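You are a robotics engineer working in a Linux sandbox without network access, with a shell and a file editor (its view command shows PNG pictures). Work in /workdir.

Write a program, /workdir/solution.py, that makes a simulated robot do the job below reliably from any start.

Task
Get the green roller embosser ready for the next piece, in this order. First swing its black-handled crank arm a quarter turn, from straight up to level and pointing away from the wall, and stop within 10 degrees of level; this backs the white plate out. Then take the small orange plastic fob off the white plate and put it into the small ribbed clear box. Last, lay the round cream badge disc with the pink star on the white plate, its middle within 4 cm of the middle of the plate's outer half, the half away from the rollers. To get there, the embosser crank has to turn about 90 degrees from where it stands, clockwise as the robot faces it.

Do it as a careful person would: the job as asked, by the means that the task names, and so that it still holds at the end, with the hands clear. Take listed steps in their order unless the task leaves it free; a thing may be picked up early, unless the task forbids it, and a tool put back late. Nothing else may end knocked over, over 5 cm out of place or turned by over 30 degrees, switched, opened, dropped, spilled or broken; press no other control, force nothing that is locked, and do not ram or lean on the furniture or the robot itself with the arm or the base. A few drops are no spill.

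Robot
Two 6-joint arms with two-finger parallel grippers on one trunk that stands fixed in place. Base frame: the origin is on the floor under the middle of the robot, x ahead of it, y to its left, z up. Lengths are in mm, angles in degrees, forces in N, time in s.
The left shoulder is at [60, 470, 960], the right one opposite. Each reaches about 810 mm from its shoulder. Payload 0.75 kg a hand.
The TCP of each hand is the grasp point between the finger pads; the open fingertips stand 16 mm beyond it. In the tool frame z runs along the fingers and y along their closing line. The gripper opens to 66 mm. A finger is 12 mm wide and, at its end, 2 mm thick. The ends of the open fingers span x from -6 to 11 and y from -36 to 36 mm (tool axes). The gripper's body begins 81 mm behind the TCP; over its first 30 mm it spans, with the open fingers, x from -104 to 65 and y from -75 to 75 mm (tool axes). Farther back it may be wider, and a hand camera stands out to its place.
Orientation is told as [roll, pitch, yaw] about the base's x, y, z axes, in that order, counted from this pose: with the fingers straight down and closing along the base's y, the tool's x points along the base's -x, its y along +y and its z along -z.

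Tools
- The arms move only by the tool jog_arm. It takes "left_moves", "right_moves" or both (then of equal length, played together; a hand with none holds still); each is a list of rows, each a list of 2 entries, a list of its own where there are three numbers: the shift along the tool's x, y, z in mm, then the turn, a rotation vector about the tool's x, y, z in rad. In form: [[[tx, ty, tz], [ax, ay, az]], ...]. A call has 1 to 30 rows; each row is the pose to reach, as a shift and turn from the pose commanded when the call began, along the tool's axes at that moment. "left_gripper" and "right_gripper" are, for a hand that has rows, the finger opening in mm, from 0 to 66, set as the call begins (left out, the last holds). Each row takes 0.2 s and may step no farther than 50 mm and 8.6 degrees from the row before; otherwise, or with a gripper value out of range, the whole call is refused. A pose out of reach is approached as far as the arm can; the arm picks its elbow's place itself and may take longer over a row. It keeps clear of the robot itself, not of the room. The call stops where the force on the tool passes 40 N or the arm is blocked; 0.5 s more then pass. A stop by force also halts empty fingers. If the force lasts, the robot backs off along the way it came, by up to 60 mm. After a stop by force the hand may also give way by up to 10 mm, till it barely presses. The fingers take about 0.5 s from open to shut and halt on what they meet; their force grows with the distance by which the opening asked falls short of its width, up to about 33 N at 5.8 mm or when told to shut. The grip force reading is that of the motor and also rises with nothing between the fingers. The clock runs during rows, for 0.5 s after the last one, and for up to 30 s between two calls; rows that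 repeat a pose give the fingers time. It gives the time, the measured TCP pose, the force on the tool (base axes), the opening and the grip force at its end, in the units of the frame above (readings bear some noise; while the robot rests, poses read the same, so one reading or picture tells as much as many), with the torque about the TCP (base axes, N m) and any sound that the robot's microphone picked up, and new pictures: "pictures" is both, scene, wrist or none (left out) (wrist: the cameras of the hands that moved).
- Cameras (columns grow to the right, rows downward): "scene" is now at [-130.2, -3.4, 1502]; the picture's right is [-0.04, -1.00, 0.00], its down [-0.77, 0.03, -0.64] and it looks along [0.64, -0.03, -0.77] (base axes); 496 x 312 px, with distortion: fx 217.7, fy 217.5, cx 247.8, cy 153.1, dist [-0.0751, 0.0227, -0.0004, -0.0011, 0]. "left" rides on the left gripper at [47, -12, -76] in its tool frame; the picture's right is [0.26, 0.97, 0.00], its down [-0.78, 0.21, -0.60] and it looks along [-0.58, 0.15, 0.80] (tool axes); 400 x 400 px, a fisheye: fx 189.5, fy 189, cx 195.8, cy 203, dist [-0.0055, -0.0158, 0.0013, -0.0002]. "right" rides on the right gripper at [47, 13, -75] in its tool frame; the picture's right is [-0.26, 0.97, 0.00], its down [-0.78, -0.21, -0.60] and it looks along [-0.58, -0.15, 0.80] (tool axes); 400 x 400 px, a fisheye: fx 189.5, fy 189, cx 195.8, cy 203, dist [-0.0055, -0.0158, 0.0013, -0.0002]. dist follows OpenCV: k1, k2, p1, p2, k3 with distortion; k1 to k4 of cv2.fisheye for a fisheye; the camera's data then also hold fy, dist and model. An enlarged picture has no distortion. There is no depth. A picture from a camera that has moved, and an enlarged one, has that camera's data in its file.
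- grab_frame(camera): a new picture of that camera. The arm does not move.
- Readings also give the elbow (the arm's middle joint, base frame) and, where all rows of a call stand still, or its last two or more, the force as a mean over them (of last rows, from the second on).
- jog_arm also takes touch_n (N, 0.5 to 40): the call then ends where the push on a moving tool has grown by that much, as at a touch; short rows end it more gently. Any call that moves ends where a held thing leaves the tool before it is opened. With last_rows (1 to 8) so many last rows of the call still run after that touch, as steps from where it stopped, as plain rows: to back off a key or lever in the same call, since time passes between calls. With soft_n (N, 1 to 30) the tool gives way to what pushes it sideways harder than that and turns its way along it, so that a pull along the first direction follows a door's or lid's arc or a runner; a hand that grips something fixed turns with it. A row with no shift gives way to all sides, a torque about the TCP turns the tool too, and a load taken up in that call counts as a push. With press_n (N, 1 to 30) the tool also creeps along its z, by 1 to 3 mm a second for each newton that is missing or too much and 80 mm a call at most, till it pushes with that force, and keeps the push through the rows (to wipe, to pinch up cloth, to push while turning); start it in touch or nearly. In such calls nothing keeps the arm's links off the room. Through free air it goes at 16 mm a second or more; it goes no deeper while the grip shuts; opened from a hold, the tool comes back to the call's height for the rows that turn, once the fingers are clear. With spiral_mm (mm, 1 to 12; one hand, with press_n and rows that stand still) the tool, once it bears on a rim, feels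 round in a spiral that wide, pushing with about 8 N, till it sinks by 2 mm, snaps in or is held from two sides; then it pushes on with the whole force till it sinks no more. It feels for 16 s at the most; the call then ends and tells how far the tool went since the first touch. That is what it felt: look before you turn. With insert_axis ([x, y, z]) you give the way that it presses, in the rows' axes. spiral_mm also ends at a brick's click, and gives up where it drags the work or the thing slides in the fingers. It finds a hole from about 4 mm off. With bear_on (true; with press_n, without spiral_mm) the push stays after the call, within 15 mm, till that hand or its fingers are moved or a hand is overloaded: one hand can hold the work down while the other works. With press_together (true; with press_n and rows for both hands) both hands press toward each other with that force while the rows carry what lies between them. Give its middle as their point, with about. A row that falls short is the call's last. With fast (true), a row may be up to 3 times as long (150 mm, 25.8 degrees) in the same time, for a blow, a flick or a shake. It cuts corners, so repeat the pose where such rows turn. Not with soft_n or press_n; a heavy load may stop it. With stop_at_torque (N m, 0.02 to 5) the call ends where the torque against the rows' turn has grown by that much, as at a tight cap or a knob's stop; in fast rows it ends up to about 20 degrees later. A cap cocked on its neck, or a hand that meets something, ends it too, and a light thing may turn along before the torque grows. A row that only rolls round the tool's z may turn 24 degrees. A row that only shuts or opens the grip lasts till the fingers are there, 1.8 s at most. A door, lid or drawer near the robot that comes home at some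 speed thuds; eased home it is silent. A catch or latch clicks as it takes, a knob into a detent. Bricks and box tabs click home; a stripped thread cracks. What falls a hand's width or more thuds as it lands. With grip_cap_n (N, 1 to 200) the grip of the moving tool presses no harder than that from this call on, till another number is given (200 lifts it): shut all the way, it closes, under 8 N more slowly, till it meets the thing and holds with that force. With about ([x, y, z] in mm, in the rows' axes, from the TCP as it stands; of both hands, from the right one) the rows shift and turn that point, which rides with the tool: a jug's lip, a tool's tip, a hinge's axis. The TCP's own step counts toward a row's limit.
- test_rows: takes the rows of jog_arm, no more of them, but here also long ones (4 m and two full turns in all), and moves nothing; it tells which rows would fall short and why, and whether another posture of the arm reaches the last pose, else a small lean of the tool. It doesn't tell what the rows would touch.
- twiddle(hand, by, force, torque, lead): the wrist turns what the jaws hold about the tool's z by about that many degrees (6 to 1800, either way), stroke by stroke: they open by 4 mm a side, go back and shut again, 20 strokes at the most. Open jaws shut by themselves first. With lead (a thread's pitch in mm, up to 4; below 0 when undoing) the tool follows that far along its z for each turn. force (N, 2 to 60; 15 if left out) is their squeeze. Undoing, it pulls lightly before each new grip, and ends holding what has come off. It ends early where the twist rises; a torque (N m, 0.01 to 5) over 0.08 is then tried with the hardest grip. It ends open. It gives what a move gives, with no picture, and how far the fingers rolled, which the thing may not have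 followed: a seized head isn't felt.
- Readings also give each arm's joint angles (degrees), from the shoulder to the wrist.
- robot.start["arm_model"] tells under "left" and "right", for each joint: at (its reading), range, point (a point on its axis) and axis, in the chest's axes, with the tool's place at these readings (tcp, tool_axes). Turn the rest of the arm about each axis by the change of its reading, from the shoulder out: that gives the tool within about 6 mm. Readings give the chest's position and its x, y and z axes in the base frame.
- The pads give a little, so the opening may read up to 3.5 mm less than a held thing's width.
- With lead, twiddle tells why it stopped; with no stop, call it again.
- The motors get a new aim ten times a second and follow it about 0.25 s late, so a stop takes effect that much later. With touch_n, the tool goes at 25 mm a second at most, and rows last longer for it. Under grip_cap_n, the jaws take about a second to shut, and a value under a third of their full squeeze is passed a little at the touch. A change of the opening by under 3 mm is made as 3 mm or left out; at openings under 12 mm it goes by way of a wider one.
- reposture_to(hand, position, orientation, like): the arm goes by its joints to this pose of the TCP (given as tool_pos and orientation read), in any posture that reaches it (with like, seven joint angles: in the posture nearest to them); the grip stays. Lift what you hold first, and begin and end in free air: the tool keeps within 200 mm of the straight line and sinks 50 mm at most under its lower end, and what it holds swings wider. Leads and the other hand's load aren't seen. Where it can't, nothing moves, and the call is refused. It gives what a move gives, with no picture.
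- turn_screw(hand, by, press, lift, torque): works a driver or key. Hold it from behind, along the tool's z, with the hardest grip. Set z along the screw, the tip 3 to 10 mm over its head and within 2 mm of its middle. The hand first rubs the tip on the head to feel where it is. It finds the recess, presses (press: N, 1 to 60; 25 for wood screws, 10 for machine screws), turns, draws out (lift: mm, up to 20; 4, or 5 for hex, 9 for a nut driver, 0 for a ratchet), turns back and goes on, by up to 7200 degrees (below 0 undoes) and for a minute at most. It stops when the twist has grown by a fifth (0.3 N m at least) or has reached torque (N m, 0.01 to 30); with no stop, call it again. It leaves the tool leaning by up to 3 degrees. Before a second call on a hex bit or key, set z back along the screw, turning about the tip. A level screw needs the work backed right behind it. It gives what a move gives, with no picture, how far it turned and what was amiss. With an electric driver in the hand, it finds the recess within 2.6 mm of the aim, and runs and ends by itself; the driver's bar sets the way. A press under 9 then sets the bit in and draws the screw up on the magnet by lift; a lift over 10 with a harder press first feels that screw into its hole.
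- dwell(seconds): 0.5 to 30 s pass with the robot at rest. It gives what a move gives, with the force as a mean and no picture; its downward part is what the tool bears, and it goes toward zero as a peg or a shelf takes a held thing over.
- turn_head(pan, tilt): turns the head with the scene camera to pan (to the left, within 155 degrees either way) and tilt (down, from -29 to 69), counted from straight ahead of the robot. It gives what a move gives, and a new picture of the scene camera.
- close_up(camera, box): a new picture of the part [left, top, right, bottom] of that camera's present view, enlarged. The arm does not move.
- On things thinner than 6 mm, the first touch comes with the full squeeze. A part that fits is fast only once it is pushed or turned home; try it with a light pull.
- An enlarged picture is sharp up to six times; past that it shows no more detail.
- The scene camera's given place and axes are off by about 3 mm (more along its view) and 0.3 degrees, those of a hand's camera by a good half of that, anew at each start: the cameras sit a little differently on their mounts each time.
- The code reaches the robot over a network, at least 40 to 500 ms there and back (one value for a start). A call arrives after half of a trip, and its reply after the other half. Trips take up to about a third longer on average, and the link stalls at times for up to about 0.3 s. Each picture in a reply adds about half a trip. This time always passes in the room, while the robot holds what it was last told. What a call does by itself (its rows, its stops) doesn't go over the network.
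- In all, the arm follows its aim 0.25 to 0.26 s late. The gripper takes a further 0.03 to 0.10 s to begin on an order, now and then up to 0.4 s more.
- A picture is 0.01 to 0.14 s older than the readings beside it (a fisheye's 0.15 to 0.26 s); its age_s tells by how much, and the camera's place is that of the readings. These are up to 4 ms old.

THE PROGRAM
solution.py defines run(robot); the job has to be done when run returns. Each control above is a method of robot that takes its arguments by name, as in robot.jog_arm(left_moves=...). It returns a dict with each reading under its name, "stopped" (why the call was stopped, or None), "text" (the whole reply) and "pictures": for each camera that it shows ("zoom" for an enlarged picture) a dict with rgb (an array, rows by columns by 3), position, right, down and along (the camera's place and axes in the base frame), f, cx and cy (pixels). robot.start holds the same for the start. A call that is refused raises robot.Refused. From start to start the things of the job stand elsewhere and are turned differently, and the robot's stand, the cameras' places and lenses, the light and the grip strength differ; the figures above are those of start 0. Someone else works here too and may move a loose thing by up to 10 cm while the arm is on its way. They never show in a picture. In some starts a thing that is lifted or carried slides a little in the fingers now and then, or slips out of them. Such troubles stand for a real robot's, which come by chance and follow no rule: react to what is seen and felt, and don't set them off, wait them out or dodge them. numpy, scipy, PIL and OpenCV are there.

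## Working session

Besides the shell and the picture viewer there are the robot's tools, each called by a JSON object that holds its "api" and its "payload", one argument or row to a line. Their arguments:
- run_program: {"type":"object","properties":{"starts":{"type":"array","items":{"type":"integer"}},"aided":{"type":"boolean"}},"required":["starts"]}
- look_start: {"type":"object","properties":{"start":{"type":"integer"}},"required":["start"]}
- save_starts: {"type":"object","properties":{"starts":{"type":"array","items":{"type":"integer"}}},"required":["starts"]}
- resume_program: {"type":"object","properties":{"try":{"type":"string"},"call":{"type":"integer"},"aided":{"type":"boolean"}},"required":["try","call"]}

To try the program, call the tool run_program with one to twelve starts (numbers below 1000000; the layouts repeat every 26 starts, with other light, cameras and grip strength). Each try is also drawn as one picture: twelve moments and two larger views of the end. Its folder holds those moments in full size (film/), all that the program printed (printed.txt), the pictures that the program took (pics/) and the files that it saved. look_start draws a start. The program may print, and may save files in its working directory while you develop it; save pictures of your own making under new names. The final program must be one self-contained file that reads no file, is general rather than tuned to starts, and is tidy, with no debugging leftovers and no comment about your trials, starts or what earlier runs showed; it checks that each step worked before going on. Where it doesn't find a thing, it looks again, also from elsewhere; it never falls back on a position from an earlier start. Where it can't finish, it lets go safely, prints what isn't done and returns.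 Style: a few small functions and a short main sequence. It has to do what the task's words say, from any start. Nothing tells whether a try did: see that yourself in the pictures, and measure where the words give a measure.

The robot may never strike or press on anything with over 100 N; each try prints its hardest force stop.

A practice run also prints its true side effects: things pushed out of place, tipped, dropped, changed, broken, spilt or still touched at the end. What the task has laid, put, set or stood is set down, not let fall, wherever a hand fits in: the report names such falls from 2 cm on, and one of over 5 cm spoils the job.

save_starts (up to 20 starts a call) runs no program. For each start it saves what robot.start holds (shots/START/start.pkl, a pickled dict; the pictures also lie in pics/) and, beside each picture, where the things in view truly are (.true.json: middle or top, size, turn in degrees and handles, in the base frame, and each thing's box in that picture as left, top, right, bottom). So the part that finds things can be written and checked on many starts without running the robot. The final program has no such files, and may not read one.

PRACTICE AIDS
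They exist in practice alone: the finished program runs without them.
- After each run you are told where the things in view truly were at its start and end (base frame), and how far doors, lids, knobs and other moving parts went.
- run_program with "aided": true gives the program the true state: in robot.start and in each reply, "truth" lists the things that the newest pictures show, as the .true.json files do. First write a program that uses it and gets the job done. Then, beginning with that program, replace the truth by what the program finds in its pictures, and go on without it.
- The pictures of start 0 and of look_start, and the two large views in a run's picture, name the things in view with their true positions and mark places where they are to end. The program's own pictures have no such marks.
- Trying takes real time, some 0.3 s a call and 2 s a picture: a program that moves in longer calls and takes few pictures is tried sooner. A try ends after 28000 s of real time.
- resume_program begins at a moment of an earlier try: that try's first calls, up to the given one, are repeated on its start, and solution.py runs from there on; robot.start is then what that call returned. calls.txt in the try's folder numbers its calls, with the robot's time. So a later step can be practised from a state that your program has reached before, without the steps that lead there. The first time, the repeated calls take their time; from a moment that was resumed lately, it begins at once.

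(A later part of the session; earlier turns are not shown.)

```bash
cd /workdir; ls -la . dev | head -100; wc -l dev/sol.py; sed -n 1,330p dev/sol.py
```

```text
.:
total 72
drwxr-xr-x  7 agent agent  4096 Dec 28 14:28 .
drwxr-xr-x 22 root  root   4096 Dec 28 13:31 ..
drwxr-xr-x  2 agent agent  4096 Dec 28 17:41 dev
drwxr-xr-x  2 agent agent  4096 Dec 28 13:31 pics
drwxr-xr-x 33 agent agent  4096 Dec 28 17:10 runs
drwxr-xr-x 42 agent agent  4096 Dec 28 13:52 shots
-rw-r--r--  1 agent agent 41529 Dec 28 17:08 solution.py
drwxr-xr-x  3 agent agent  4096 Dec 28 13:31 start0

dev:
total 57180
drwxr-xr-x 2 agent agent     4096 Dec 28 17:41 .
drwxr-xr-x 7 agent agent     4096 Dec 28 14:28 ..
-rw-r--r-- 1 agent agent  2293153 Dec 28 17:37 a.png
-rw-r--r-- 1 agent agent 25297792 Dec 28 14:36 all.pkl
-rw-r--r-- 1 agent agent 20203863 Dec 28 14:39 all2.pkl
-rw-r--r-- 1 agent agent  4076514 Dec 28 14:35 b.png
-rwxr-xr-x 1 agent agent      125 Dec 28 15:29 build.sh
-rw-r--r-- 1 agent agent     4587 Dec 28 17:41 dbg.py
-rw-r--r-- 1 agent agent     4320 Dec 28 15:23 dims.py
-rw-r--r-- 1 agent agent     1207 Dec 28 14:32 e1.py
-rw-r--r-- 1 agent agent     1643 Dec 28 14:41 e2.py
-rw-r--r-- 1 agent agent      933 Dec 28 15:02 e3.py
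-rw-r--r-- 1 agent agent     2238 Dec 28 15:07 e4.py
-rw-r--r-- 1 agent agent     1813 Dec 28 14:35 geo.py
-rw-r--r-- 1 agent agent      626 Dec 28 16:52 grip_test.py
-rw-r--r-- 1 agent agent     2805 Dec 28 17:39 jm.py
-rw-r--r-- 1 agent agent     2666 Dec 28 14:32 lib0.py
-rw-r--r-- 1 agent agent  2166052 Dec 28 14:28 m0.png
-rw-r--r-- 1 agent agent  2192760 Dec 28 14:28 m1.png
-rw-r--r-- 1 agent agent  1883318 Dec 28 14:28 m2.png
-rw-r--r-- 1 agent agent   126874 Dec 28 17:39 meas.pkl
-rw-r--r-- 1 agent agent     2603 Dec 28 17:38 meas.py
-rw-r--r-- 1 agent agent    21373 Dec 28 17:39 meas.txt
-rw-r--r-- 1 agent agent      393 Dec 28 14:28 mont.py
-rw-r--r-- 1 agent agent      560 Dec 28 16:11 off.py
-rw-r--r-- 1 agent agent      327 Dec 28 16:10 pm.py
-rw-r--r-- 1 agent agent    11553 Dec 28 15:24 see.py
-rw-r--r-- 1 agent agent      767 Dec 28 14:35 show.py
-rw-r--r-- 1 agent agent    39295 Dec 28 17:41 sol.py
-rw-r--r-- 1 agent agent    35948 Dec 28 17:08 sol_v1.py
-rw-r--r-- 1 agent agent    37047 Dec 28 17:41 sol_v2.py
-rw-r--r-- 1 agent agent      680 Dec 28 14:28 summ.py
-rw-r--r-- 1 agent agent      645 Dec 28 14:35 t1.py
-rw-r--r-- 1 agent agent     2684 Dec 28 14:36 t2.py
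-rw-r--r-- 1 agent agent     4459 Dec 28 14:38 t3.py
-rw-r--r-- 1 agent agent      807 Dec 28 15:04 t4.py
-rw-r--r-- 1 agent agent     1141 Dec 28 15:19 t5.py
-rw-r--r-- 1 agent agent     2444 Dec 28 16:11 tb.py
-rw-r--r-- 1 agent agent      511 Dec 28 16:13 tb2.py
-rw-r--r-- 1 agent agent     1474 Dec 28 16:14 tb3.py
-rw-r--r-- 1 agent agent      809 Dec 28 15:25 tf.py
-rw-r--r-- 1 agent agent     2749 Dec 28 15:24 tp.py
-rw-r--r-- 1 agent agent     1165 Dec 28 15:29 tplan.py
-rw-r--r-- 1 agent agent     1998 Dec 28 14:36 trk.py
-rw-r--r-- 1 agent agent      579 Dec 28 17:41 vv.py
856 dev/sol.py
"""Turns the embosser's crank level, puts the fob into the box and lays the badge on the plate.

Lengths are in mm, angles in degrees. The work is planned in the embosser's frame: origin on the
bench under the rollers, x along them towards the crank, y against the plate's way out, z up.
The head camera finds that frame; the hand cameras tell where each hand truly is in it.
A hand's pose is the point between its fingertips ("tip") and the matrix of its tool axes.
"""
from collections import namedtuple

import cv2
import numpy as np
from scipy import ndimage
from scipy.linalg import block_diag
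from scipy.optimize import least_squares
from scipy.spatial import ConvexHull
from scipy.spatial.transform import Rotation

X, Y, Z = np.eye(3)
ORIGIN = np.zeros(3)
FIXED = (0, 0, 0, 0)

DOWN = np.diag([-1.0, 1.0, -1.0])   # tool axes with the fingers straight down
TIP = np.array([2.7, 0, 16])        # between the fingertips, from the TCP in tool axes
WRIST = 216                         # from the tip back to the wrist's centre
LINK = 303                          # from the elbow to the shoulder, and to the wrist
REACH = 598                         # farthest the wrist is sent from the shoulder
OPEN = 66
SAG = 28                            # the soft arm may trail this far below its aim
SQUEEZE = 16                        # N, on the fob and the badge
CLEARANCE = 8                       # under a carried thing
RIM, BOX_INSIDE = 50, 37            # the box's height, and how far from its middle the fingers may go
FEED = 0.306                        # the plate's travel for each degree of the crank
LEVEL = 90                          # the crank's goal, from straight up


class Trouble(Exception):
    """A step went wrong and has to be begun anew."""


# ---------------------------------------------------------------- geometry

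def turn(vector):
    """Rotation matrix of a rotation vector in degrees."""
    return Rotation.from_rotvec(vector, degrees=True).as_matrix()


def turn_between(start, end):
    """Rotation vector in degrees that takes one orientation to the other."""
    return Rotation.from_matrix(end @ start.T).as_rotvec(degrees=True)


def unit(vectors):
    return vectors / (np.linalg.norm(vectors, axis=-1, keepdims=True) + 1e-9)


def apart(a, b):
    """Level distance of two points."""
    return np.hypot(a[0] - b[0], a[1] - b[1])


def grid(reach, step):
    """Level offsets that fill a square."""
    line = np.arange(-reach, reach + 0.1, step)
    return np.array([(x, y, 0) for x in line for y in line])


def between(start, end, step):
    """Poses after start up to end, at most step and 8 degrees apart."""
    shift, twist = end[0] - start[0], turn_between(start[1], end[1])
    count = int(max(np.linalg.norm(shift) / step, np.linalg.norm(twist) / 8)) + 1
    return [(start[0] + shift * k / count, turn(twist * k / count) @ start[1]) for k in range(1, count + 1)]


def posture(heading, lean):
    """Tool axes of a hand that faces heading, with its fingertips leaning that way."""
    return turn(heading * Z) @ turn(-lean * Y) @ DOWN


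def block(hx, hy, radius, bottom, top, bevel=0.2):
    """Corners of a bevelled block with a rounded outline."""
    angles = np.radians(np.arange(7.5, 360, 15))
    c, s = np.cos(angles), np.sin(angles)
    levels = (bevel, bottom), (0, bottom + bevel), (0, top - bevel), (bevel, top)
    rings = [(inset, max(radius - inset, 0.1), z) for inset, z in levels]
    return np.vstack([np.c_[np.sign(c) * (hx - inset - r) + r * c, np.sign(s) * (hy - inset - r) + r * s, z + 0 * c]
                      for inset, r, z in rings])


def finger_points(width, side, lengths):
    """Points on a finger at these lengths from its end, from the tip in tool axes."""
    return np.array([(x * (5.5 + 0.28 * s), side * (width / 2 + y), -s) for s in lengths
                     for x in (-1, 0, 1) for y in (0.13 * s, 1.5 + 0.46 * min(s, 60))])


def hand_points(width):
    """Points on the fingers and a little outside the gripper's body, from the tip in tool axes."""
    body = [(x, y, z) for x in np.linspace(-112, 70, 12) for y in np.linspace(-81, 81, 11) for z in (-92, -127)]
    return np.vstack([finger_points(width, side, range(0, 90, 3)) for side in (-1, 1)] + [body])


class Part:
    """A convex shape of one colour. Its pose is x, y, z and an angle about its axis."""

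    def __init__(self, name, corners, colour, pose=FIXED, axis=Z):
        self.name, self.corners, self.colour, self.axis = name, corners, colour, axis
        self.pose = np.array(pose, float)
        self.low, self.high = corners.min(0), corners.max(0)

    @property
    def axes(self):
        return turn(self.pose[3] * self.axis)

    def outside(self, local):
        return local @ self.axes.T + self.pose[:3]

    def inside(self, points):
        return (points - self.pose[:3]) @ self.axes

    def covers(self, points, margin=0):
        """Which points lie over or under the part."""
        local = self.inside(points)
        return ((local > self.low - margin) & (local < self.high + margin))[..., :2].all(-1)

    def hides(self, points, eye):
        """Which points the part, unmoved, hides from eye."""
        way = eye - points + 1e-9
        near, far = (self.low - points) / way, (self.high - points) / way
        return np.maximum(np.minimum(near, far).max(1), 0) < np.minimum(np.maximum(near, far).min(1), 1)

    def outline(self, eye):
        """Points on the silhouette seen from eye and their outward normals, in the part's axes."""
        eye = self.inside(eye)
        rays = self.corners - eye
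        ahead = unit(np.clip(eye, self.low, self.high) - eye)
        across = np.linalg.svd(ahead[None])[2][1:]
        ring = self.corners[ConvexHull(rays @ across.T / (rays @ ahead)[:, None]).vertices]
        edges = np.roll(ring, -1, 0) - ring
        lengths = np.linalg.norm(edges, axis=1)
        ends = np.cumsum(lengths)
        along = np.arange(0.1, ends[-1], min(ends[-1] / 60, 8))
        k = np.searchsorted(ends, along)
        points = ring[k] + edges[k] * (1 - (ends[k] - along) / lengths[k])[:, None]
        normals = unit(np.cross(edges[k], points - eye))
        return points, normals * np.sign(np.sum(normals * (points - self.corners.mean(0)), 1))[:, None]


class Thing(Part):
    """A loose part, which looks different at these angles and may bear a colour on its top."""

    def __init__(self, name, corners, colour, angles, mark=None):
        super().__init__(name, corners, colour)
        self.angles, self.mark, self.seen = angles, mark, False


BASE = Part("base", block(89.3, 209.5, 5.5, 3, 16.3), "green")
HOUSING = Part("housing", block(88.5, 43, 5, 15, 156.5, 6), "green")
FINGERS = [Part("finger", finger_points(OPEN, side, (0, 16)), "black") for side in (-1, 1)]


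# ---------------------------------------------------------------- pictures

def colours(rgb):
    """One image for each colour of interest; NaN where the black robot is in the way."""
    image = cv2.GaussianBlur(np.asarray(rgb, np.float32), (0, 0), 0.7)
    unclipped = image[image.max(2) < 250]
    level = unclipped.sum(1)
    image /= np.median(unclipped[level >= np.percentile(level, 72)], axis=0) + 1
    r, g, b = image.transpose(2, 0, 1)
    total = r + g + b + 0.15
    green, pink = 300 * (g - r) / total, 300 * (r + b - 2 * g) / total
    tinted = ndimage.binary_dilation((green > 14) | (pink > 35) | (r - b > 0.12 * total), iterations=2)
    smoky = 3 * cv2.GaussianBlur(np.clip(pink, -10, 15), (0, 0), 1) - 90 * np.log(total)
    found = {"green": green, "white": -green, "pink": pink, "orange": 300 * (r - b) / total - np.abs(pink),
             "cream": 120 * (r + g - 1.2 * b), "smoky": np.where(tinted, np.nan, smoky)}
    robot = ndimage.binary_dilation(ndimage.binary_opening((image.max(2) < 0.3) & (green < 10)), iterations=2)
    found = {name: np.where(robot, np.nan, value) for name, value in found.items()}
    return {**found, "black": -40 * np.minimum(total, 2)}


class View:
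    """A picture with its camera's place and axes."""

    def __init__(self, picture):
        self.lens, self.colours = picture, colours(picture["rgb"])
        self.eye = np.array(picture["position"], float)
        self.axes = np.array([picture["right"], picture["down"], picture["along"]], float)

    def move(self, start, end, rotation):
        """Turns the camera about start and carries that point to end."""
        self.eye, self.axes = end + rotation @ (self.eye - start), self.axes @ rotation.T
        return self

    def pixels(self, points):
        x, y, z = np.moveaxis((points - self.eye) @ self.axes.T, -1, 0)
        model, k = self.lens.get("model"), self.lens.get("dist")
        if model == "fisheye":
            angle = np.arctan2(np.hypot(x, y), z)
            square = np.minimum(angle, 1.2) ** 2
            scale = angle * (1 + k[0] * square + k[1] * square**2) / (np.hypot(x, y) + 1e-9)
        else:
            scale = 1 / np.maximum(z, 1e-3)
            if model:
                square = (x * x + y * y) * scale**2
                scale = scale * (1 + k[0] * square + k[1] * square**2)
        f = self.lens["f"]
        return np.stack([x * scale * f + self.lens["cx"], y * scale * self.lens.get("fy", f) + self.lens["cy"]], -1)

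    def value(self, colour, pixels):
        return ndimage.map_coordinates(self.colours[colour], [pixels[..., 1], pixels[..., 0]], order=1, cval=np.nan)

    def shows(self, part, shifts=ORIGIN[None]):
        """For each shift of the part, how clearly its colour ends at its outline, from -1 to 1."""
        local, outward = part.outline(self.eye)
        inner, outer = (self.value(part.colour, self.pixels(part.outside(local + d * outward) + shifts[:, None]))
                        for d in (-3, 3))
        return np.nan_to_num((inner - outer) / np.hypot(inner - outer, 12)).mean(1)

    def edges(self, part, span):
        """Matches a part's outline with the steepest fall of its colour within span pixels."""
        local, outward = part.outline(self.eye)
        points = part.outside(local)
        start = self.pixels(points)
        normals = unit(self.pixels(part.outside(local + 0.3 * outward)) - start)
        steps = np.arange(-span - 1.5, span + 1.6, 0.5)
        values = self.value(part.colour, start[:, None] + normals[:, None] * steps[:, None])
        fall = np.nan_to_num(values[:, :-4] - values[:, 4:])
        k = fall[:, 1:-1].argmax(1) + 1
        before, peak, after = (fall[np.arange(len(k)), k + d] for d in (-1, 0, 1))
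        found = (peak > 6) & (np.minimum(before, after) > 0) & (peak >= np.maximum(before, after))
        if part not in (HOUSING, *FINGERS):
            found &= ~HOUSING.hides(points, self.eye)
        offset = steps[k + 2] + 0.25 * (before - after) / np.minimum(before - 2 * peak + after, -1e-6)
        return local[found], (start + normals * offset[:, None])[found], normals[found], len(local)


Fit = namedtuple("Fit", "change covariance shares")


def fit(view, parts, spans, pivot=ORIGIN, camera_doubt=np.zeros((6, 0))):
    """Moves the camera (about pivot) and the parts till their outlines lie on the picture's edges.

    parts maps each part to the doubt in its pose; the columns of camera_doubt are the shifts and
    turns that the camera may be off by. Returns the camera's change, the covariance that is left
    of it, and for each part the share of its outline that was matched.
    """
    part_doubt = np.diag(np.concatenate(list(parts.values())))
    doubt = block_diag(camera_doubt, part_doubt[:, part_doubt.any(0)])
    guess, eye, axes = np.concatenate([np.zeros(6), *(part.pose for part in parts)]), view.eye, view.axes

    def apply(step):
        state = guess + doubt @ step
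        view.eye, view.axes = eye, axes
        view.move(pivot, pivot + state[:3], turn(state[3:6]))
        for part, pose in zip(parts, state[6:].reshape(-1, 4)):
            part.pose = pose
        return state[:6]

    def misses(part):
        local, seen, normals, _ = matches[part]
        return np.sum((view.pixels(part.outside(local)) - seen) * normals, 1)

    def cost(step, scale):
        apply(step)
        miss = np.concatenate([misses(part) for part in parts]) / scale
        return np.r_[miss / np.sqrt(1 + miss**2) / 2, step]

    step = np.zeros(doubt.shape[1])
    for span in spans:
        matches = {part: view.edges(part, span) for part in parts}
        result = least_squares(cost, step, args=(span / 2,), max_nfev=8)
        step = result.x
        change = apply(step)
    covariance = doubt[:6] @ np.linalg.solve(result.jac.T @ result.jac, doubt[:6].T)
    return Fit(change, covariance, {part: np.sum(np.abs(misses(part)) < 1.5) / matches[part][3] for part in parts})


def scan(view, part, entry, values):
    """Sets one entry of a part's pose to the value at which it shows best; returns how well."""
    def score(value):
        part.pose[entry] = value
        return view.shows(part)[0]
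    return score(max(values, key=score))


def green_patch(view):
    """Pixels of the largest green patch."""
    labels, _ = ndimage.label(ndimage.binary_opening(view.colours["green"] > 18))
    sizes = np.bincount(labels.ravel(), minlength=2)[1:]
    return np.argwhere(labels == 1 + sizes.argmax())[:, ::-1]


# ---------------------------------------------------------------- the bench

class Bench:
    """What is known of the embosser and the loose things, and the head camera's looks at them."""

    def __init__(self, robot):
        self.robot = robot
        self.frame = Part("embosser", np.vstack([BASE.corners, HOUSING.corners]), "green")
        self.plate = Part("plate", block(68, 85, 1, 21, 31), "white")
        self.handle = Part("crank handle", block(10, 10, 10, 25, 98, 1)[:, [2, 0, 1]] + 75 * Z, "black", (90, 0, 125, 0), X)
        self.fob = Thing("fob", block(14.2, 20.5, 5, 0, 7.5, 2), "orange", range(0, 180, 15), "orange")
        self.box = Thing("box", block(42.3, 42.3, 8, 0, 47.5), "smoky", range(-30, 60, 15))
        self.badge = Thing("badge", block(27.7, 27.7, 27.7, 0, 4), "cream", [0], "pink")
        self.things = self.fob, self.box, self.badge
        self.wide, self.located = None, False

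    def floor(self, points):
        """Height of the bench, the embosser's base or its plate at these points."""
        return np.max([part.covers(points) * part.high[2] for part in (BASE, self.plate)], axis=0)

    def lowest(self, tip, points, margin=0, into_box=False):
        """The lowest height of a hand's tip at which points round it clear all that stands here."""
        points = points + tip * (1, 1, 0)
        x, y, z = points.T
        tops = [part.covers(points, margin) * part.high[2] for part in (BASE, HOUSING, self.plate)]
        _, out, up = self.handle.outside(75 * Z)
        crank = (np.abs(x - 140) < 52 + margin) & (np.abs(y - out / 2) < abs(out) / 2 + 12 + margin)
        hollow = into_box & (np.abs(self.box.inside(points))[:, :2] < BOX_INSIDE).all(1)
        box = self.box.seen & self.box.covers(points, margin + 3) & ~hollow
        return np.max(np.max([*tops, crank * (max(up, 125) + 12), box * RIM], axis=0) - z)

    def search(self, view, thing, centre, reach):
        """Puts a thing where it shows best within reach of centre; returns how well it shows."""
        tile, best, pose = grid(14, 4), 0, thing.pose
        for spot in np.r_[centre[:2], 0] + grid(32 * (reach // 32), 32):
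            shifts = tile + self.floor(spot + tile)[:, None] * Z
            if thing.mark:
                top = (spot + shifts + thing.high[2] * Z)[:, None] + grid(6, 12)
                shifts = shifts[view.value(thing.mark, view.pixels(top)).mean(1) > 15]
```

```bash
cd /workdir; sed -n 331,900p dev/sol.py
```

```text
            for angle in thing.angles if len(shifts) else ():
                thing.pose = np.r_[spot, angle]
                scores = view.shows(thing, shifts) - thing.seen * apart(spot, centre) / 1000
                if scores.max() > best:
                    best, pose = scores.max(), np.r_[spot + shifts[scores.argmax()], angle]
        thing.pose = pose
        return best

    def find(self, view, thing):
        """Looks for a thing, round where it has just been seen if it has; tells whether it is there."""
        last = thing.pose
        if thing.seen:
            found = self.search(view, thing, last, 0) > 0.55 or self.search(view, thing, last, 130) > 0.25
        else:
            found = self.search(view, thing, self.plate.pose, 330) > 0.52
        if found:
            fit(view, {thing: (10, 10, 0, 20)}, (5, 3, 2))
        else:
            thing.pose = last
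        return found

    def face(self, point):
        """Turns the head to a point of the base frame."""
        x, y, z = point - self.wide.eye
        pan, tilt = np.degrees([np.arctan2(y, x), np.arctan2(-z, np.hypot(x, y))])
        self.turn_head(pan, np.clip(tilt, -29, 69))

    def turn_head(self, pan, tilt):
        self.wide = View(self.robot.turn_head(pan=float(pan), tilt=float(tilt))["pictures"]["scene"])

    def close_up(self):
        """An enlarged view of the embosser and the bench round it, with its camera fitted to them."""
        room = self.wide.pixels(self.frame.outside(np.vstack([block(235, 325, 50, 0, 50) + (35, -95, 0), (200, 0, 225)])))
        size = self.wide.colours["green"].shape[::-1]
        box = np.r_[np.clip(room.min(0), 0, size), np.clip(room.max(0), 0, size)]
        view = View(self.robot.close_up(camera="scene", box=[int(v) for v in box])["pictures"]["zoom"])
        view.move(self.frame.pose[:3], ORIGIN, self.frame.axes.T)
        doubt = np.diag([2, 2, 2, 0.1, 0.1, 0.2] if self.located else [40, 40, 40, 0.4, 0.4, 6])
        return view, fit(view, {BASE: FIXED, HOUSING: FIXED}, (12, 8, 4, 2, 2), ORIGIN, doubt)

    def place_frame(self):
        """Places the frame roughly, from how far the green patch reaches in each direction."""
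        view, patch = self.wide, green_patch(self.wide)
        if len(patch) < 400:
            return False
        angles = np.radians(np.arange(0, 360, 10))
        ways = np.array([np.cos(angles), np.sin(angles)])
        extent = (patch @ ways).max(0) + 2

        def miss(pose):
            self.frame.pose = pose
            return (view.pixels(self.frame.outside(self.frame.corners)) @ ways).max(0) - extent

        ray = np.r_[(patch.mean(0) - (view.lens["cx"], view.lens["cy"])) / view.lens["f"], 1] @ view.axes
        self.frame.pose = least_squares(miss, np.r_[view.eye + 800 * unit(ray), 0], loss="soft_l1").x
        return True

    def find_embosser(self):
        for pan, tilt in (10, 48), (40, 45), (-30, 45), (10, 25), (80, 40), (-70, 40):
            self.turn_head(pan, tilt)
            if self.place_frame():
                self.face(self.frame.outside(np.array([0, -90, 30])))
                if self.place_frame():
                    _, (change, _, shares) = self.close_up()
                    self.frame.pose[3] -= change[5]
                    self.frame.pose[:3] = self.frame.outside(-change[:3])
                    self.located = shares[BASE] > 0.45
                    if self.located:
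                        return
        raise Trouble("the embosser is not to be seen")

    def survey(self):
        """Measures the crank, the plate and the loose things with the head camera."""
        if not self.located:
            self.find_embosser()
        view, _ = self.close_up()
        if scan(view, self.handle, 3, range(-45, 150, 2)) < 0.3:
            raise Trouble("the head camera does not see the crank")
        scan(view, self.plate, 1, range(-130, 0, 2))
        fit(view, {self.handle: (0, 0, 0, 5), self.plate: (0, 5, 0, 0)}, (4, 2))
        for thing in self.things:
            thing.seen = False
            thing.seen = self.find(view, thing)


# ---------------------------------------------------------------- the arms

class Arm:
    """One arm. Its readings and its aim are kept in the base frame, its true pose in the embosser's.

    The true pose differs from the readings by twelve errors, which each picture helps to estimate:
    an offset of each joint, and a shift and turn of the whole hand.
    """

    def __init__(self, robot, side, bench):
        self.robot, self.side, self.bench = robot, side, bench
        self.mirror = np.array([1, 1 if side == "left" else -1, 1])
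        self.shoulder = self.mirror * (60, 470, 960)
        self.errors, self.covariance = np.zeros(12), np.diag(np.repeat([1.5, 3, 6, 0.5], 3) ** 2)
        self.mount_errors, self.held = [], None
        self.sighted = self.resting = False
        self.note(robot.start)
        self.aim = self.read

    def note(self, reply):
        axes = Rotation.from_euler("xyz", reply[self.side + "_orientation"], degrees=True).as_matrix() @ DOWN
        self.read = np.array(reply[self.side + "_tool_pos"]) + axes @ TIP, axes
        self.width, self.borne = reply[self.side + "_width"], reply[self.side + "_ft_force"][2]

    def effects(self, tip, axes):
        """How each error shifts and turns the hand when it is read at this pose."""
        reach = self.stretch(tip, axes)
        across, wrist = unit(np.cross(Z, reach)), self.shoulder + reach
        elbow = self.shoulder + reach / 2 + np.sqrt(max(LINK**2 - reach @ reach / 4, 0)) * np.cross(unit(reach), across)
        forearm = unit(wrist - elbow)
        centres = np.array([self.shoulder, self.shoulder, elbow, wrist, wrist, wrist])
        joints = np.array([Z, across, across, forearm, unit(np.cross(forearm, axes[:, 2])), axes[:, 2]])
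        to_frame = self.bench.frame.axes
        return np.r_[np.c_[np.radians(np.cross(joints, tip - centres)) @ to_frame, joints @ to_frame], np.eye(6)].T

    @property
    def tip(self):
        return self.bench.frame.inside(self.read[0]) + self.effects(*self.read)[:3] @ self.errors

    @property
    def axes(self):
        return turn(self.effects(*self.read)[3:] @ self.errors) @ self.bench.frame.axes.T @ self.read[1]

    def as_read(self, tip, axes):
        """What the readings will be when the hand is truly at this pose."""
        frame, error = self.bench.frame, np.zeros(6)
        for _ in range(4):
            read = frame.outside(tip - error[:3]), frame.axes @ turn(-error[3:]) @ axes
            error = self.effects(*read) @ self.errors
        return read

    def doubt_more(self, amount):
        self.covariance = self.covariance + np.diag(amount * np.repeat([0, 0, 1, 0.25], 3)) ** 2

    def stretch(self, tip, axes):
        """From the shoulder to the wrist, for a pose of the base frame."""
        return tip - WRIST * axes[:, 2] - self.shoulder

    def within_reach(self, tip, axes):
        """The pose, drawn level towards the shoulder if it is too far."""
        x, y, z = self.stretch(tip, axes)
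        excess = np.hypot(x, y) - np.sqrt(max(REACH**2 - z**2, 0))
        return tip - max(excess, 0) * unit(np.array([x, y, 0])), axes

    def send(self, aims, step=40, grip=None, **options):
        """Moves the aim through poses of the base frame and lets the arm settle."""
        poses = [self.aim]
        for aim in aims:
            poses += between(poses[-1], self.within_reach(*aim), step)
        poses = poses[1:] + poses[-1:] * 2
        self.resting = False
        if grip is not None:
            options[self.side + "_gripper"] = float(grip)
        for first in range(0, len(poses), 30):
            (tip, axes), chunk = self.aim, poses[first:first + 30]
            rows = [[((p - r @ TIP - tip) @ axes + TIP).tolist(), (np.radians(turn_between(axes, r)) @ axes).tolist()]
                    for p, r in chunk]
            reply = self.robot.jog_arm(**{self.side + "_moves": rows}, **options)
            self.note(reply)
            stopped = reply["stopped"] or np.linalg.norm(self.read[0] - chunk[-1][0]) > 2 * SAG
            self.aim = self.read if stopped else chunk[-1]
            if self.held and (self.width < 0.7 * self.held.width or "left the tool" in (reply["stopped"] or "")):
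                name = self.held.thing.name
                self.release(self.held.width + 7)
                raise Trouble(f"the {name} slipped out")
            if stopped:
                raise Trouble(f"the {self.side} arm was stopped: {reply['stopped']}")

    def go(self, tip, axes, step=40):
        self.send([self.as_read(tip, axes)], step)

    def nudge(self, tip, axes=None, step=10):
        """Moves the aim by what the true pose lacks, which makes up for the joints' friction."""
        goal = self.as_read(tip, self.axes if axes is None else axes)
        self.send([(self.aim[0] + goal[0] - self.read[0], goal[1] @ self.read[1].T @ self.aim[1])], step)

    def grip(self, opening, force=200):
        """Moves the fingers, with the arm aimed where it stands so that it does not creep meanwhile."""
        self.send([(self.read[0] + 2 * Z, self.read[1])] * 4, grip=opening, grip_cap_n=force)

    def travel(self, tip, axes):
        """Goes to a pose by a way that passes over everything on the bench."""
        shape = hand_points(OPEN)
        way = [(self.tip, self.axes)] + between((self.tip, self.axes), (tip, axes), 25)
        clear = [self.bench.lowest(p, shape @ r.T, 15) + SAG + 8 for p, r in way]
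        heights = ndimage.maximum_filter1d(clear, 3)
        way = [(np.r_[p[:2], max(p[2], height)], r) for (p, r), height in zip(way, heights)]
        self.send([self.as_read(*pose) for pose in way + [(tip, axes)]])
        self.doubt_more(2)

    def glide(self, tip, axes):
        """Carries the held thing to over tip, step by step, no higher than the way asks for."""
        way = [(self.tip, self.axes)] + between((self.tip, self.axes), (tip, axes), 30)
        shapes = (hand_points(self.width), 0), (self.held.points, 12)
        height = CLEARANCE + max(self.bench.lowest(p, shape @ r.T, margin) for p, r in way for shape, margin in shapes)
        for _ in range(5):
            if self.tip[2] < height - 2:
                self.nudge(np.r_[way[0][0][:2], height])
        for p, r in way[1:]:
            self.nudge(np.r_[p[:2], height], r, step=16)
        self.doubt_more(1)

    def lower(self, tip):
        """Brings the hand down to tip, or till it rests lightly on something; returns what it lacks."""
        for _ in range(12):
            before = self.tip[2]
            drop = min(before - tip[2], max(before - tip[2] - 3, 2))
            if drop < 0.6:
                break
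            self.nudge(np.r_[tip[:2], before - drop], step=5)
            if before - self.tip[2] < 0.7 * drop and self.borne > 9.5:
                break
        return self.tip[2] - tip[2]

    def release(self, *openings):
        """Opens the fingers and takes the hand up."""
        self.held = None
        for opening in openings:
            self.grip(min(opening, OPEN))
        self.go(self.tip + (45 + SAG) * Z, self.axes, step=12)

    def rest(self):
        """Takes the empty hand up beside the head, out of the head camera's way, and opens it."""
        if self.resting:
            return
        frame, place = self.bench.frame, self.mirror * (280, 380, 1145)
        if self.bench.located:
            self.travel(frame.inside(place), frame.axes.T @ DOWN)
        self.send([(place, DOWN)], grip=OPEN)
        self.resting = True

    def view(self):
        """A picture from the hand, its camera placed by the fingertips and then by the embosser."""
        view = View(self.robot.grab_frame(camera=self.side)["pictures"][self.side])
        view.move(self.read[0], ORIGIN, self.read[1].T)
        eye = view.eye
        if self.width > OPEN - 1:
            change, _, shares = fit(view, dict.fromkeys(FINGERS, FIXED), (8, 4, 2), ORIGIN, 4 * np.eye(6, 3))
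            if min(shares.values()) > 0.5:
                self.mount_errors.append(change[:3])
        view.eye = eye + np.median(self.mount_errors or [ORIGIN], axis=0)
        view.move(ORIGIN, self.tip, self.axes)
        self.align(view, {}, (12, 8, 4, 2) if self.sighted else (32, 24, 16, 12, 8, 4, 2))
        self.sighted = True
        return view

    def align(self, view, parts, spans):
        """Corrects the arm's errors from the outlines of the embosser and these parts."""
        self.doubt_more(0.5)
        parts = {BASE: FIXED, HOUSING: FIXED, self.bench.plate: (0, 0.7, 0, 0), **parts}
        effects = self.effects(*self.read)
        before = effects @ self.covariance @ effects.T
        change, after, _ = fit(view, parts, spans, self.tip, np.linalg.cholesky(before))
        gain = self.covariance @ effects.T @ np.linalg.inv(before)
        self.errors = self.errors + gain @ change
        self.covariance = self.covariance - gain @ (before - after) @ gain.T

    def look(self, target):
        """Measures the hand's own pose and its target; the clear box shows better to the head camera."""
        view, bench = self.view(), self.bench
        if target is bench.handle:
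            if scan(view, target, 3, target.pose[3] + np.arange(-30, 31, 2)) < 0.3:
                raise Trouble("the hand camera does not see the crank handle")
            self.align(view, {target: (0, 0, 0, 6)}, (6, 4, 2))
        elif target is bench.box:
            if not bench.find(bench.close_up()[0], target):
                raise Trouble("the head camera does not see the box")
        elif target is not bench.plate:
            if not bench.find(view, target):
                raise Trouble(f"the hand camera does not see the {target.name}")
            self.align(view, {target: (12, 12, 0, 12)}, (10, 7, 4, 2))


# ---------------------------------------------------------------- choosing postures

Choice = namedtuple("Choice", "cost lean tip axes")
Hold = namedtuple("Hold", "thing width points choice")


def choices(arm, point, headings, width, into_box=False):
    """Postures that bring a hand down to point, each with a cost; in the box it may stay higher."""
    shape, found = hand_points(width), []
    x, y, _ = point - arm.bench.frame.inside(arm.shoulder)
    for heading in headings:
        swivel = abs((heading - np.degrees(np.arctan2(y, x)) + 180) % 360 - 180)
        for lean in range(-40, 50, 5) if swivel < 100 else ():
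            axes = posture(heading, lean)
            for ahead in (0, 6, 12) if into_box else (0,):
                tip = point + ahead * turn(heading * Z)[:, 0]
                tip[2] = max(arm.bench.lowest(tip, shape @ axes.T, into_box=into_box), tip[2])
                gap = tip[2] - point[2]
                stretch = np.linalg.norm(arm.stretch(*arm.as_read(tip + 40 * Z, axes)))
                if stretch < REACH - 6 and gap < (32 if into_box else 5):
                    strain = (max(stretch - 555, 0) / 15) ** 2
                    found.append(Choice(strain + abs(lean) / 8 + swivel / 60 + gap / 2 + ahead / 12, lean, tip, axes))
    return found


def grasps(arm, thing):
    if thing is arm.bench.badge:
        return [c for c in choices(arm, thing.pose[:3], range(0, 360, 15), OPEN) if abs(c.lean) <= 30]
    across, along = (choices(arm, thing.pose[:3], thing.pose[3] + np.array(h), OPEN) for h in ((90, 270), (0, 180)))
    return across + [c._replace(cost=c.cost + 12) for c in along]


def badge_goal(bench):
    """On the plate's outer half, as far from the housing as leaves the whole badge on the plate."""
    return bench.plate.outside(np.array([0, bench.plate.low[1] + 35, bench.plate.high[2]]))


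def releases(arm, thing):
    bench = arm.bench
    if thing is bench.badge:
        return choices(arm, badge_goal(bench), range(0, 360, 15), OPEN)
    width = (arm.width if arm.held else 2 * thing.high[0]) + 7
    return choices(arm, bench.box.pose[:3] + 12 * Z, bench.box.pose[3] + np.arange(0, 360, 15), width, into_box=True)


def best_release(options, lean):
    """The cheapest release for a thing grasped at this lean; another lean sets it down tilted."""
    priced = [c._replace(cost=c.cost + abs(c.lean - lean) / 5) for c in options]
    return min(priced, key=lambda c: c.cost, default=None)


def best_grasp(arm, thing):
    """The grasp that is cheapest together with the release after it."""
    ends = releases(arm, thing)
    priced = [c._replace(cost=c.cost + best_release(ends, c.lean).cost) for c in grasps(arm, thing) if ends]
    return min(priced, key=lambda c: c.cost, default=None)


# ---------------------------------------------------------------- the steps

def home_in(arm, target, choose, heights, tolerance):
    """Comes down over a target by stages, looking at each and following if it has been moved."""
    for _ in range(6):
        planned, choice = target.pose[:3].copy(), choose()
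        if choice is None:
            raise Trouble(f"the {target.name} is out of reach")
        (arm.glide if arm.held else arm.travel)(choice.tip + 70 * Z, choice.axes)
        for stage, height in enumerate([*heights, *heights[-1:] * 5], -len(heights)):
            arm.look(target)
            if apart(target.pose, planned) > 10 or target.pose[2] != planned[2]:
                break
            tip = choice.tip + target.pose[:3] - planned
            if stage >= 0 and apart(arm.tip, tip) < tolerance + 0.3 * stage:
                return choice._replace(tip=tip)
            arm.nudge(tip + height * Z, choice.axes if stage < 0 else None)
    raise Trouble(f"the hand cannot get over the {target.name}")


def land(arm, tip, gap):
    """Lowers the hand on to the bench, but stops short of the plate, which would slide under it."""
    on_plate = arm.bench.plate.covers(tip)
    return arm.lower(tip + (gap if on_plate else -1.5) * Z) < 8


def pick(arm, thing):
    choice = home_in(arm, thing, lambda: best_grasp(arm, thing), (35, 16), 1.5)
    place = thing.pose.copy()
    landed = land(arm, choice.tip, thing.high[2] / 3)
    arm.look(thing)
    if not landed or apart(thing.pose, place) > 6:
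        arm.release(OPEN)
        raise Trouble(f"the fingers are not round the {thing.name}")
    arm.grip(0, SQUEEZE)
    if not 2 * thing.high[0] - 5 < arm.width < 2 * thing.high[1] + 5:
        arm.release(OPEN)
        raise Trouble(f"the fingers missed the {thing.name}")
    arm.held = Hold(thing, arm.width, (thing.outside(thing.corners) - arm.tip) @ arm.axes, choice)


def lay_down(arm, choice):
    land(arm, choice.tip, 3)
    arm.release(OPEN)


def lower_into_box(arm, choice):
    """Lets go with a narrow opening, and narrows it again so that the fingers cannot wedge in the box."""
    if arm.lower(choice.tip) > 12:
        raise Trouble("the hand does not get into the box")
    arm.release(arm.width + 7, arm.width + 3)


def put_back(arm):
    """Returns what the hand holds to where it was taken from."""
    choice = arm.held.choice
    arm.glide(choice.tip, choice.axes)
    lay_down(arm, choice)


def overview(arm):
    """Looks down on the bench from high over the plate's end, on the arm's own side."""
    arm.travel(np.array([-40, -190, 250]) + arm.mirror * (0, 70, 0), posture(-arm.mirror[1] * 40, 10))
    return arm.view()


def carry(arms, thing, target, heights, set_down):
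    """Takes a thing to its target with the arm that suits best."""
    plans = [(plan.cost, arm) for arm in arms if (plan := best_grasp(arm, thing))]
    if not plans:
        raise Trouble(f"no arm can take the {thing.name} to the {target.name}")
    _, arm = min(plans, key=lambda plan: plan[0])
    if not arm.sighted:
        overview(arm)
    pick(arm, thing)
    lean = arm.held.choice.lean
    set_down(arm, home_in(arm, target, lambda: best_release(releases(arm, thing), lean), heights, 3))


def take_handle(arm, axes):
    handle = arm.bench.handle

    def place(back):
        return handle.outside(np.array([62, 0, 75])) + (9 - back) * axes[:, 2]

    arm.travel(place(80), axes)
    for back in 45, 22, 0:
        arm.look(handle)
        arm.nudge(place(back), axes)
    arm.nudge(place(0))
    arm.grip(0)
    if not 13 < arm.width < 28:
        raise Trouble("the fingers missed the crank handle")


def swing_handle(arm, sweep):
    """Rolls the hand with the handle along its arc, then makes up what the camera shows to lack."""
    bench, pivot = arm.bench, arm.bench.handle.pose[:3]
    arc = [(pivot + r @ (arm.tip - pivot), r @ arm.axes) for r in turn(np.linspace(0, sweep, 12)[:, None] * X)]
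    arm.send([arm.as_read(*pose) for pose in arc])
    bench.handle.pose[3] += sweep
    bench.plate.pose[1] -= FEED * sweep
    end = arc[-1][0]
    onward = unit(np.cross(X, end - pivot))
    for _ in range(3):
        arm.view()
        lack = (end - arm.tip) @ onward
        if abs(lack) < 3:
            break
        arm.nudge(arm.tip + lack * onward)


def turn_crank(arms, bench):
    """Brings the crank level in strokes of up to 45 degrees, which keep the wrist in easy reach."""
    arm = min(arms, key=lambda arm: apart(arm.shoulder, bench.frame.pose))
    if not arm.sighted:
        overview(arm)
    for _ in range(4):
        lack = LEVEL - bench.handle.pose[3]
        if abs(lack) < 4:
            break
        try:
            take_handle(arm, turn((10 - np.clip(lack, 10, 45)) * X) @ posture(0, 25))
            swing_handle(arm, np.clip(LEVEL - bench.handle.pose[3], -45, 47))
        finally:
            arm.send([arm.read], grip=OPEN)
            arm.go(arm.tip + (SAG + 35) * Z - 25 * arm.axes[:, 2], arm.axes, step=20)
        arm.look(bench.handle)


def move_fob(arms, bench):
    if not (bench.fob.seen and bench.box.seen):
        raise Trouble("the fob or the box is not to be seen")
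    carry(arms, bench.fob, bench.box, [15], lower_into_box)


def move_badge(arms, bench):
    if not bench.badge.seen:
        raise Trouble("the badge is not to be seen")
    carry(arms, bench.badge, bench.plate, [9], lay_down)


def crank_is_level(bench):
    return abs(bench.handle.pose[3] - LEVEL) < 8


def fob_is_in_box(bench):
    return bench.fob.seen and bench.box.seen and bench.box.covers(bench.fob.pose[:3], -8)


def badge_is_on_plate(bench):
    return bench.badge.seen and apart(bench.badge.pose, badge_goal(bench) + 8 * Y) < 25


Step = namedtuple("Step", "name done do")
STEPS = [Step("turn the crank level", crank_is_level, turn_crank),
         Step("put the fob into the box", fob_is_in_box, move_fob),
         Step("lay the badge on the plate", badge_is_on_plate, move_badge)]


def take_stock(arms, bench):
    """Empties the hands, takes them away and looks at everything; returns the steps that are left."""
    for arm in arms:
        if arm.held:
            put_back(arm)
        arm.rest()
    bench.survey()
    for arm in arms:
        missing = [thing for thing in bench.things if not thing.seen]
        if missing:
            view = overview(arm)
            for thing in missing:
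                thing.seen = bench.find(view, thing)
            arm.rest()
    return [step for step in STEPS if not step.done(bench)]


def run(robot):
    bench = Bench(robot)
    arms = [Arm(robot, side, bench) for side in ("left", "right")]
    left = STEPS
    for rounds_left in reversed(range(12)):
        try:
            left = take_stock(arms, bench)
            if not left or not rounds_left:
                break
            left[0].do(arms, bench)
        except (Trouble, robot.Refused) as trouble:
            print("Trouble:", trouble)
    print("Not done: " + "; ".join(step.name for step in left) if left else "All done.")
```

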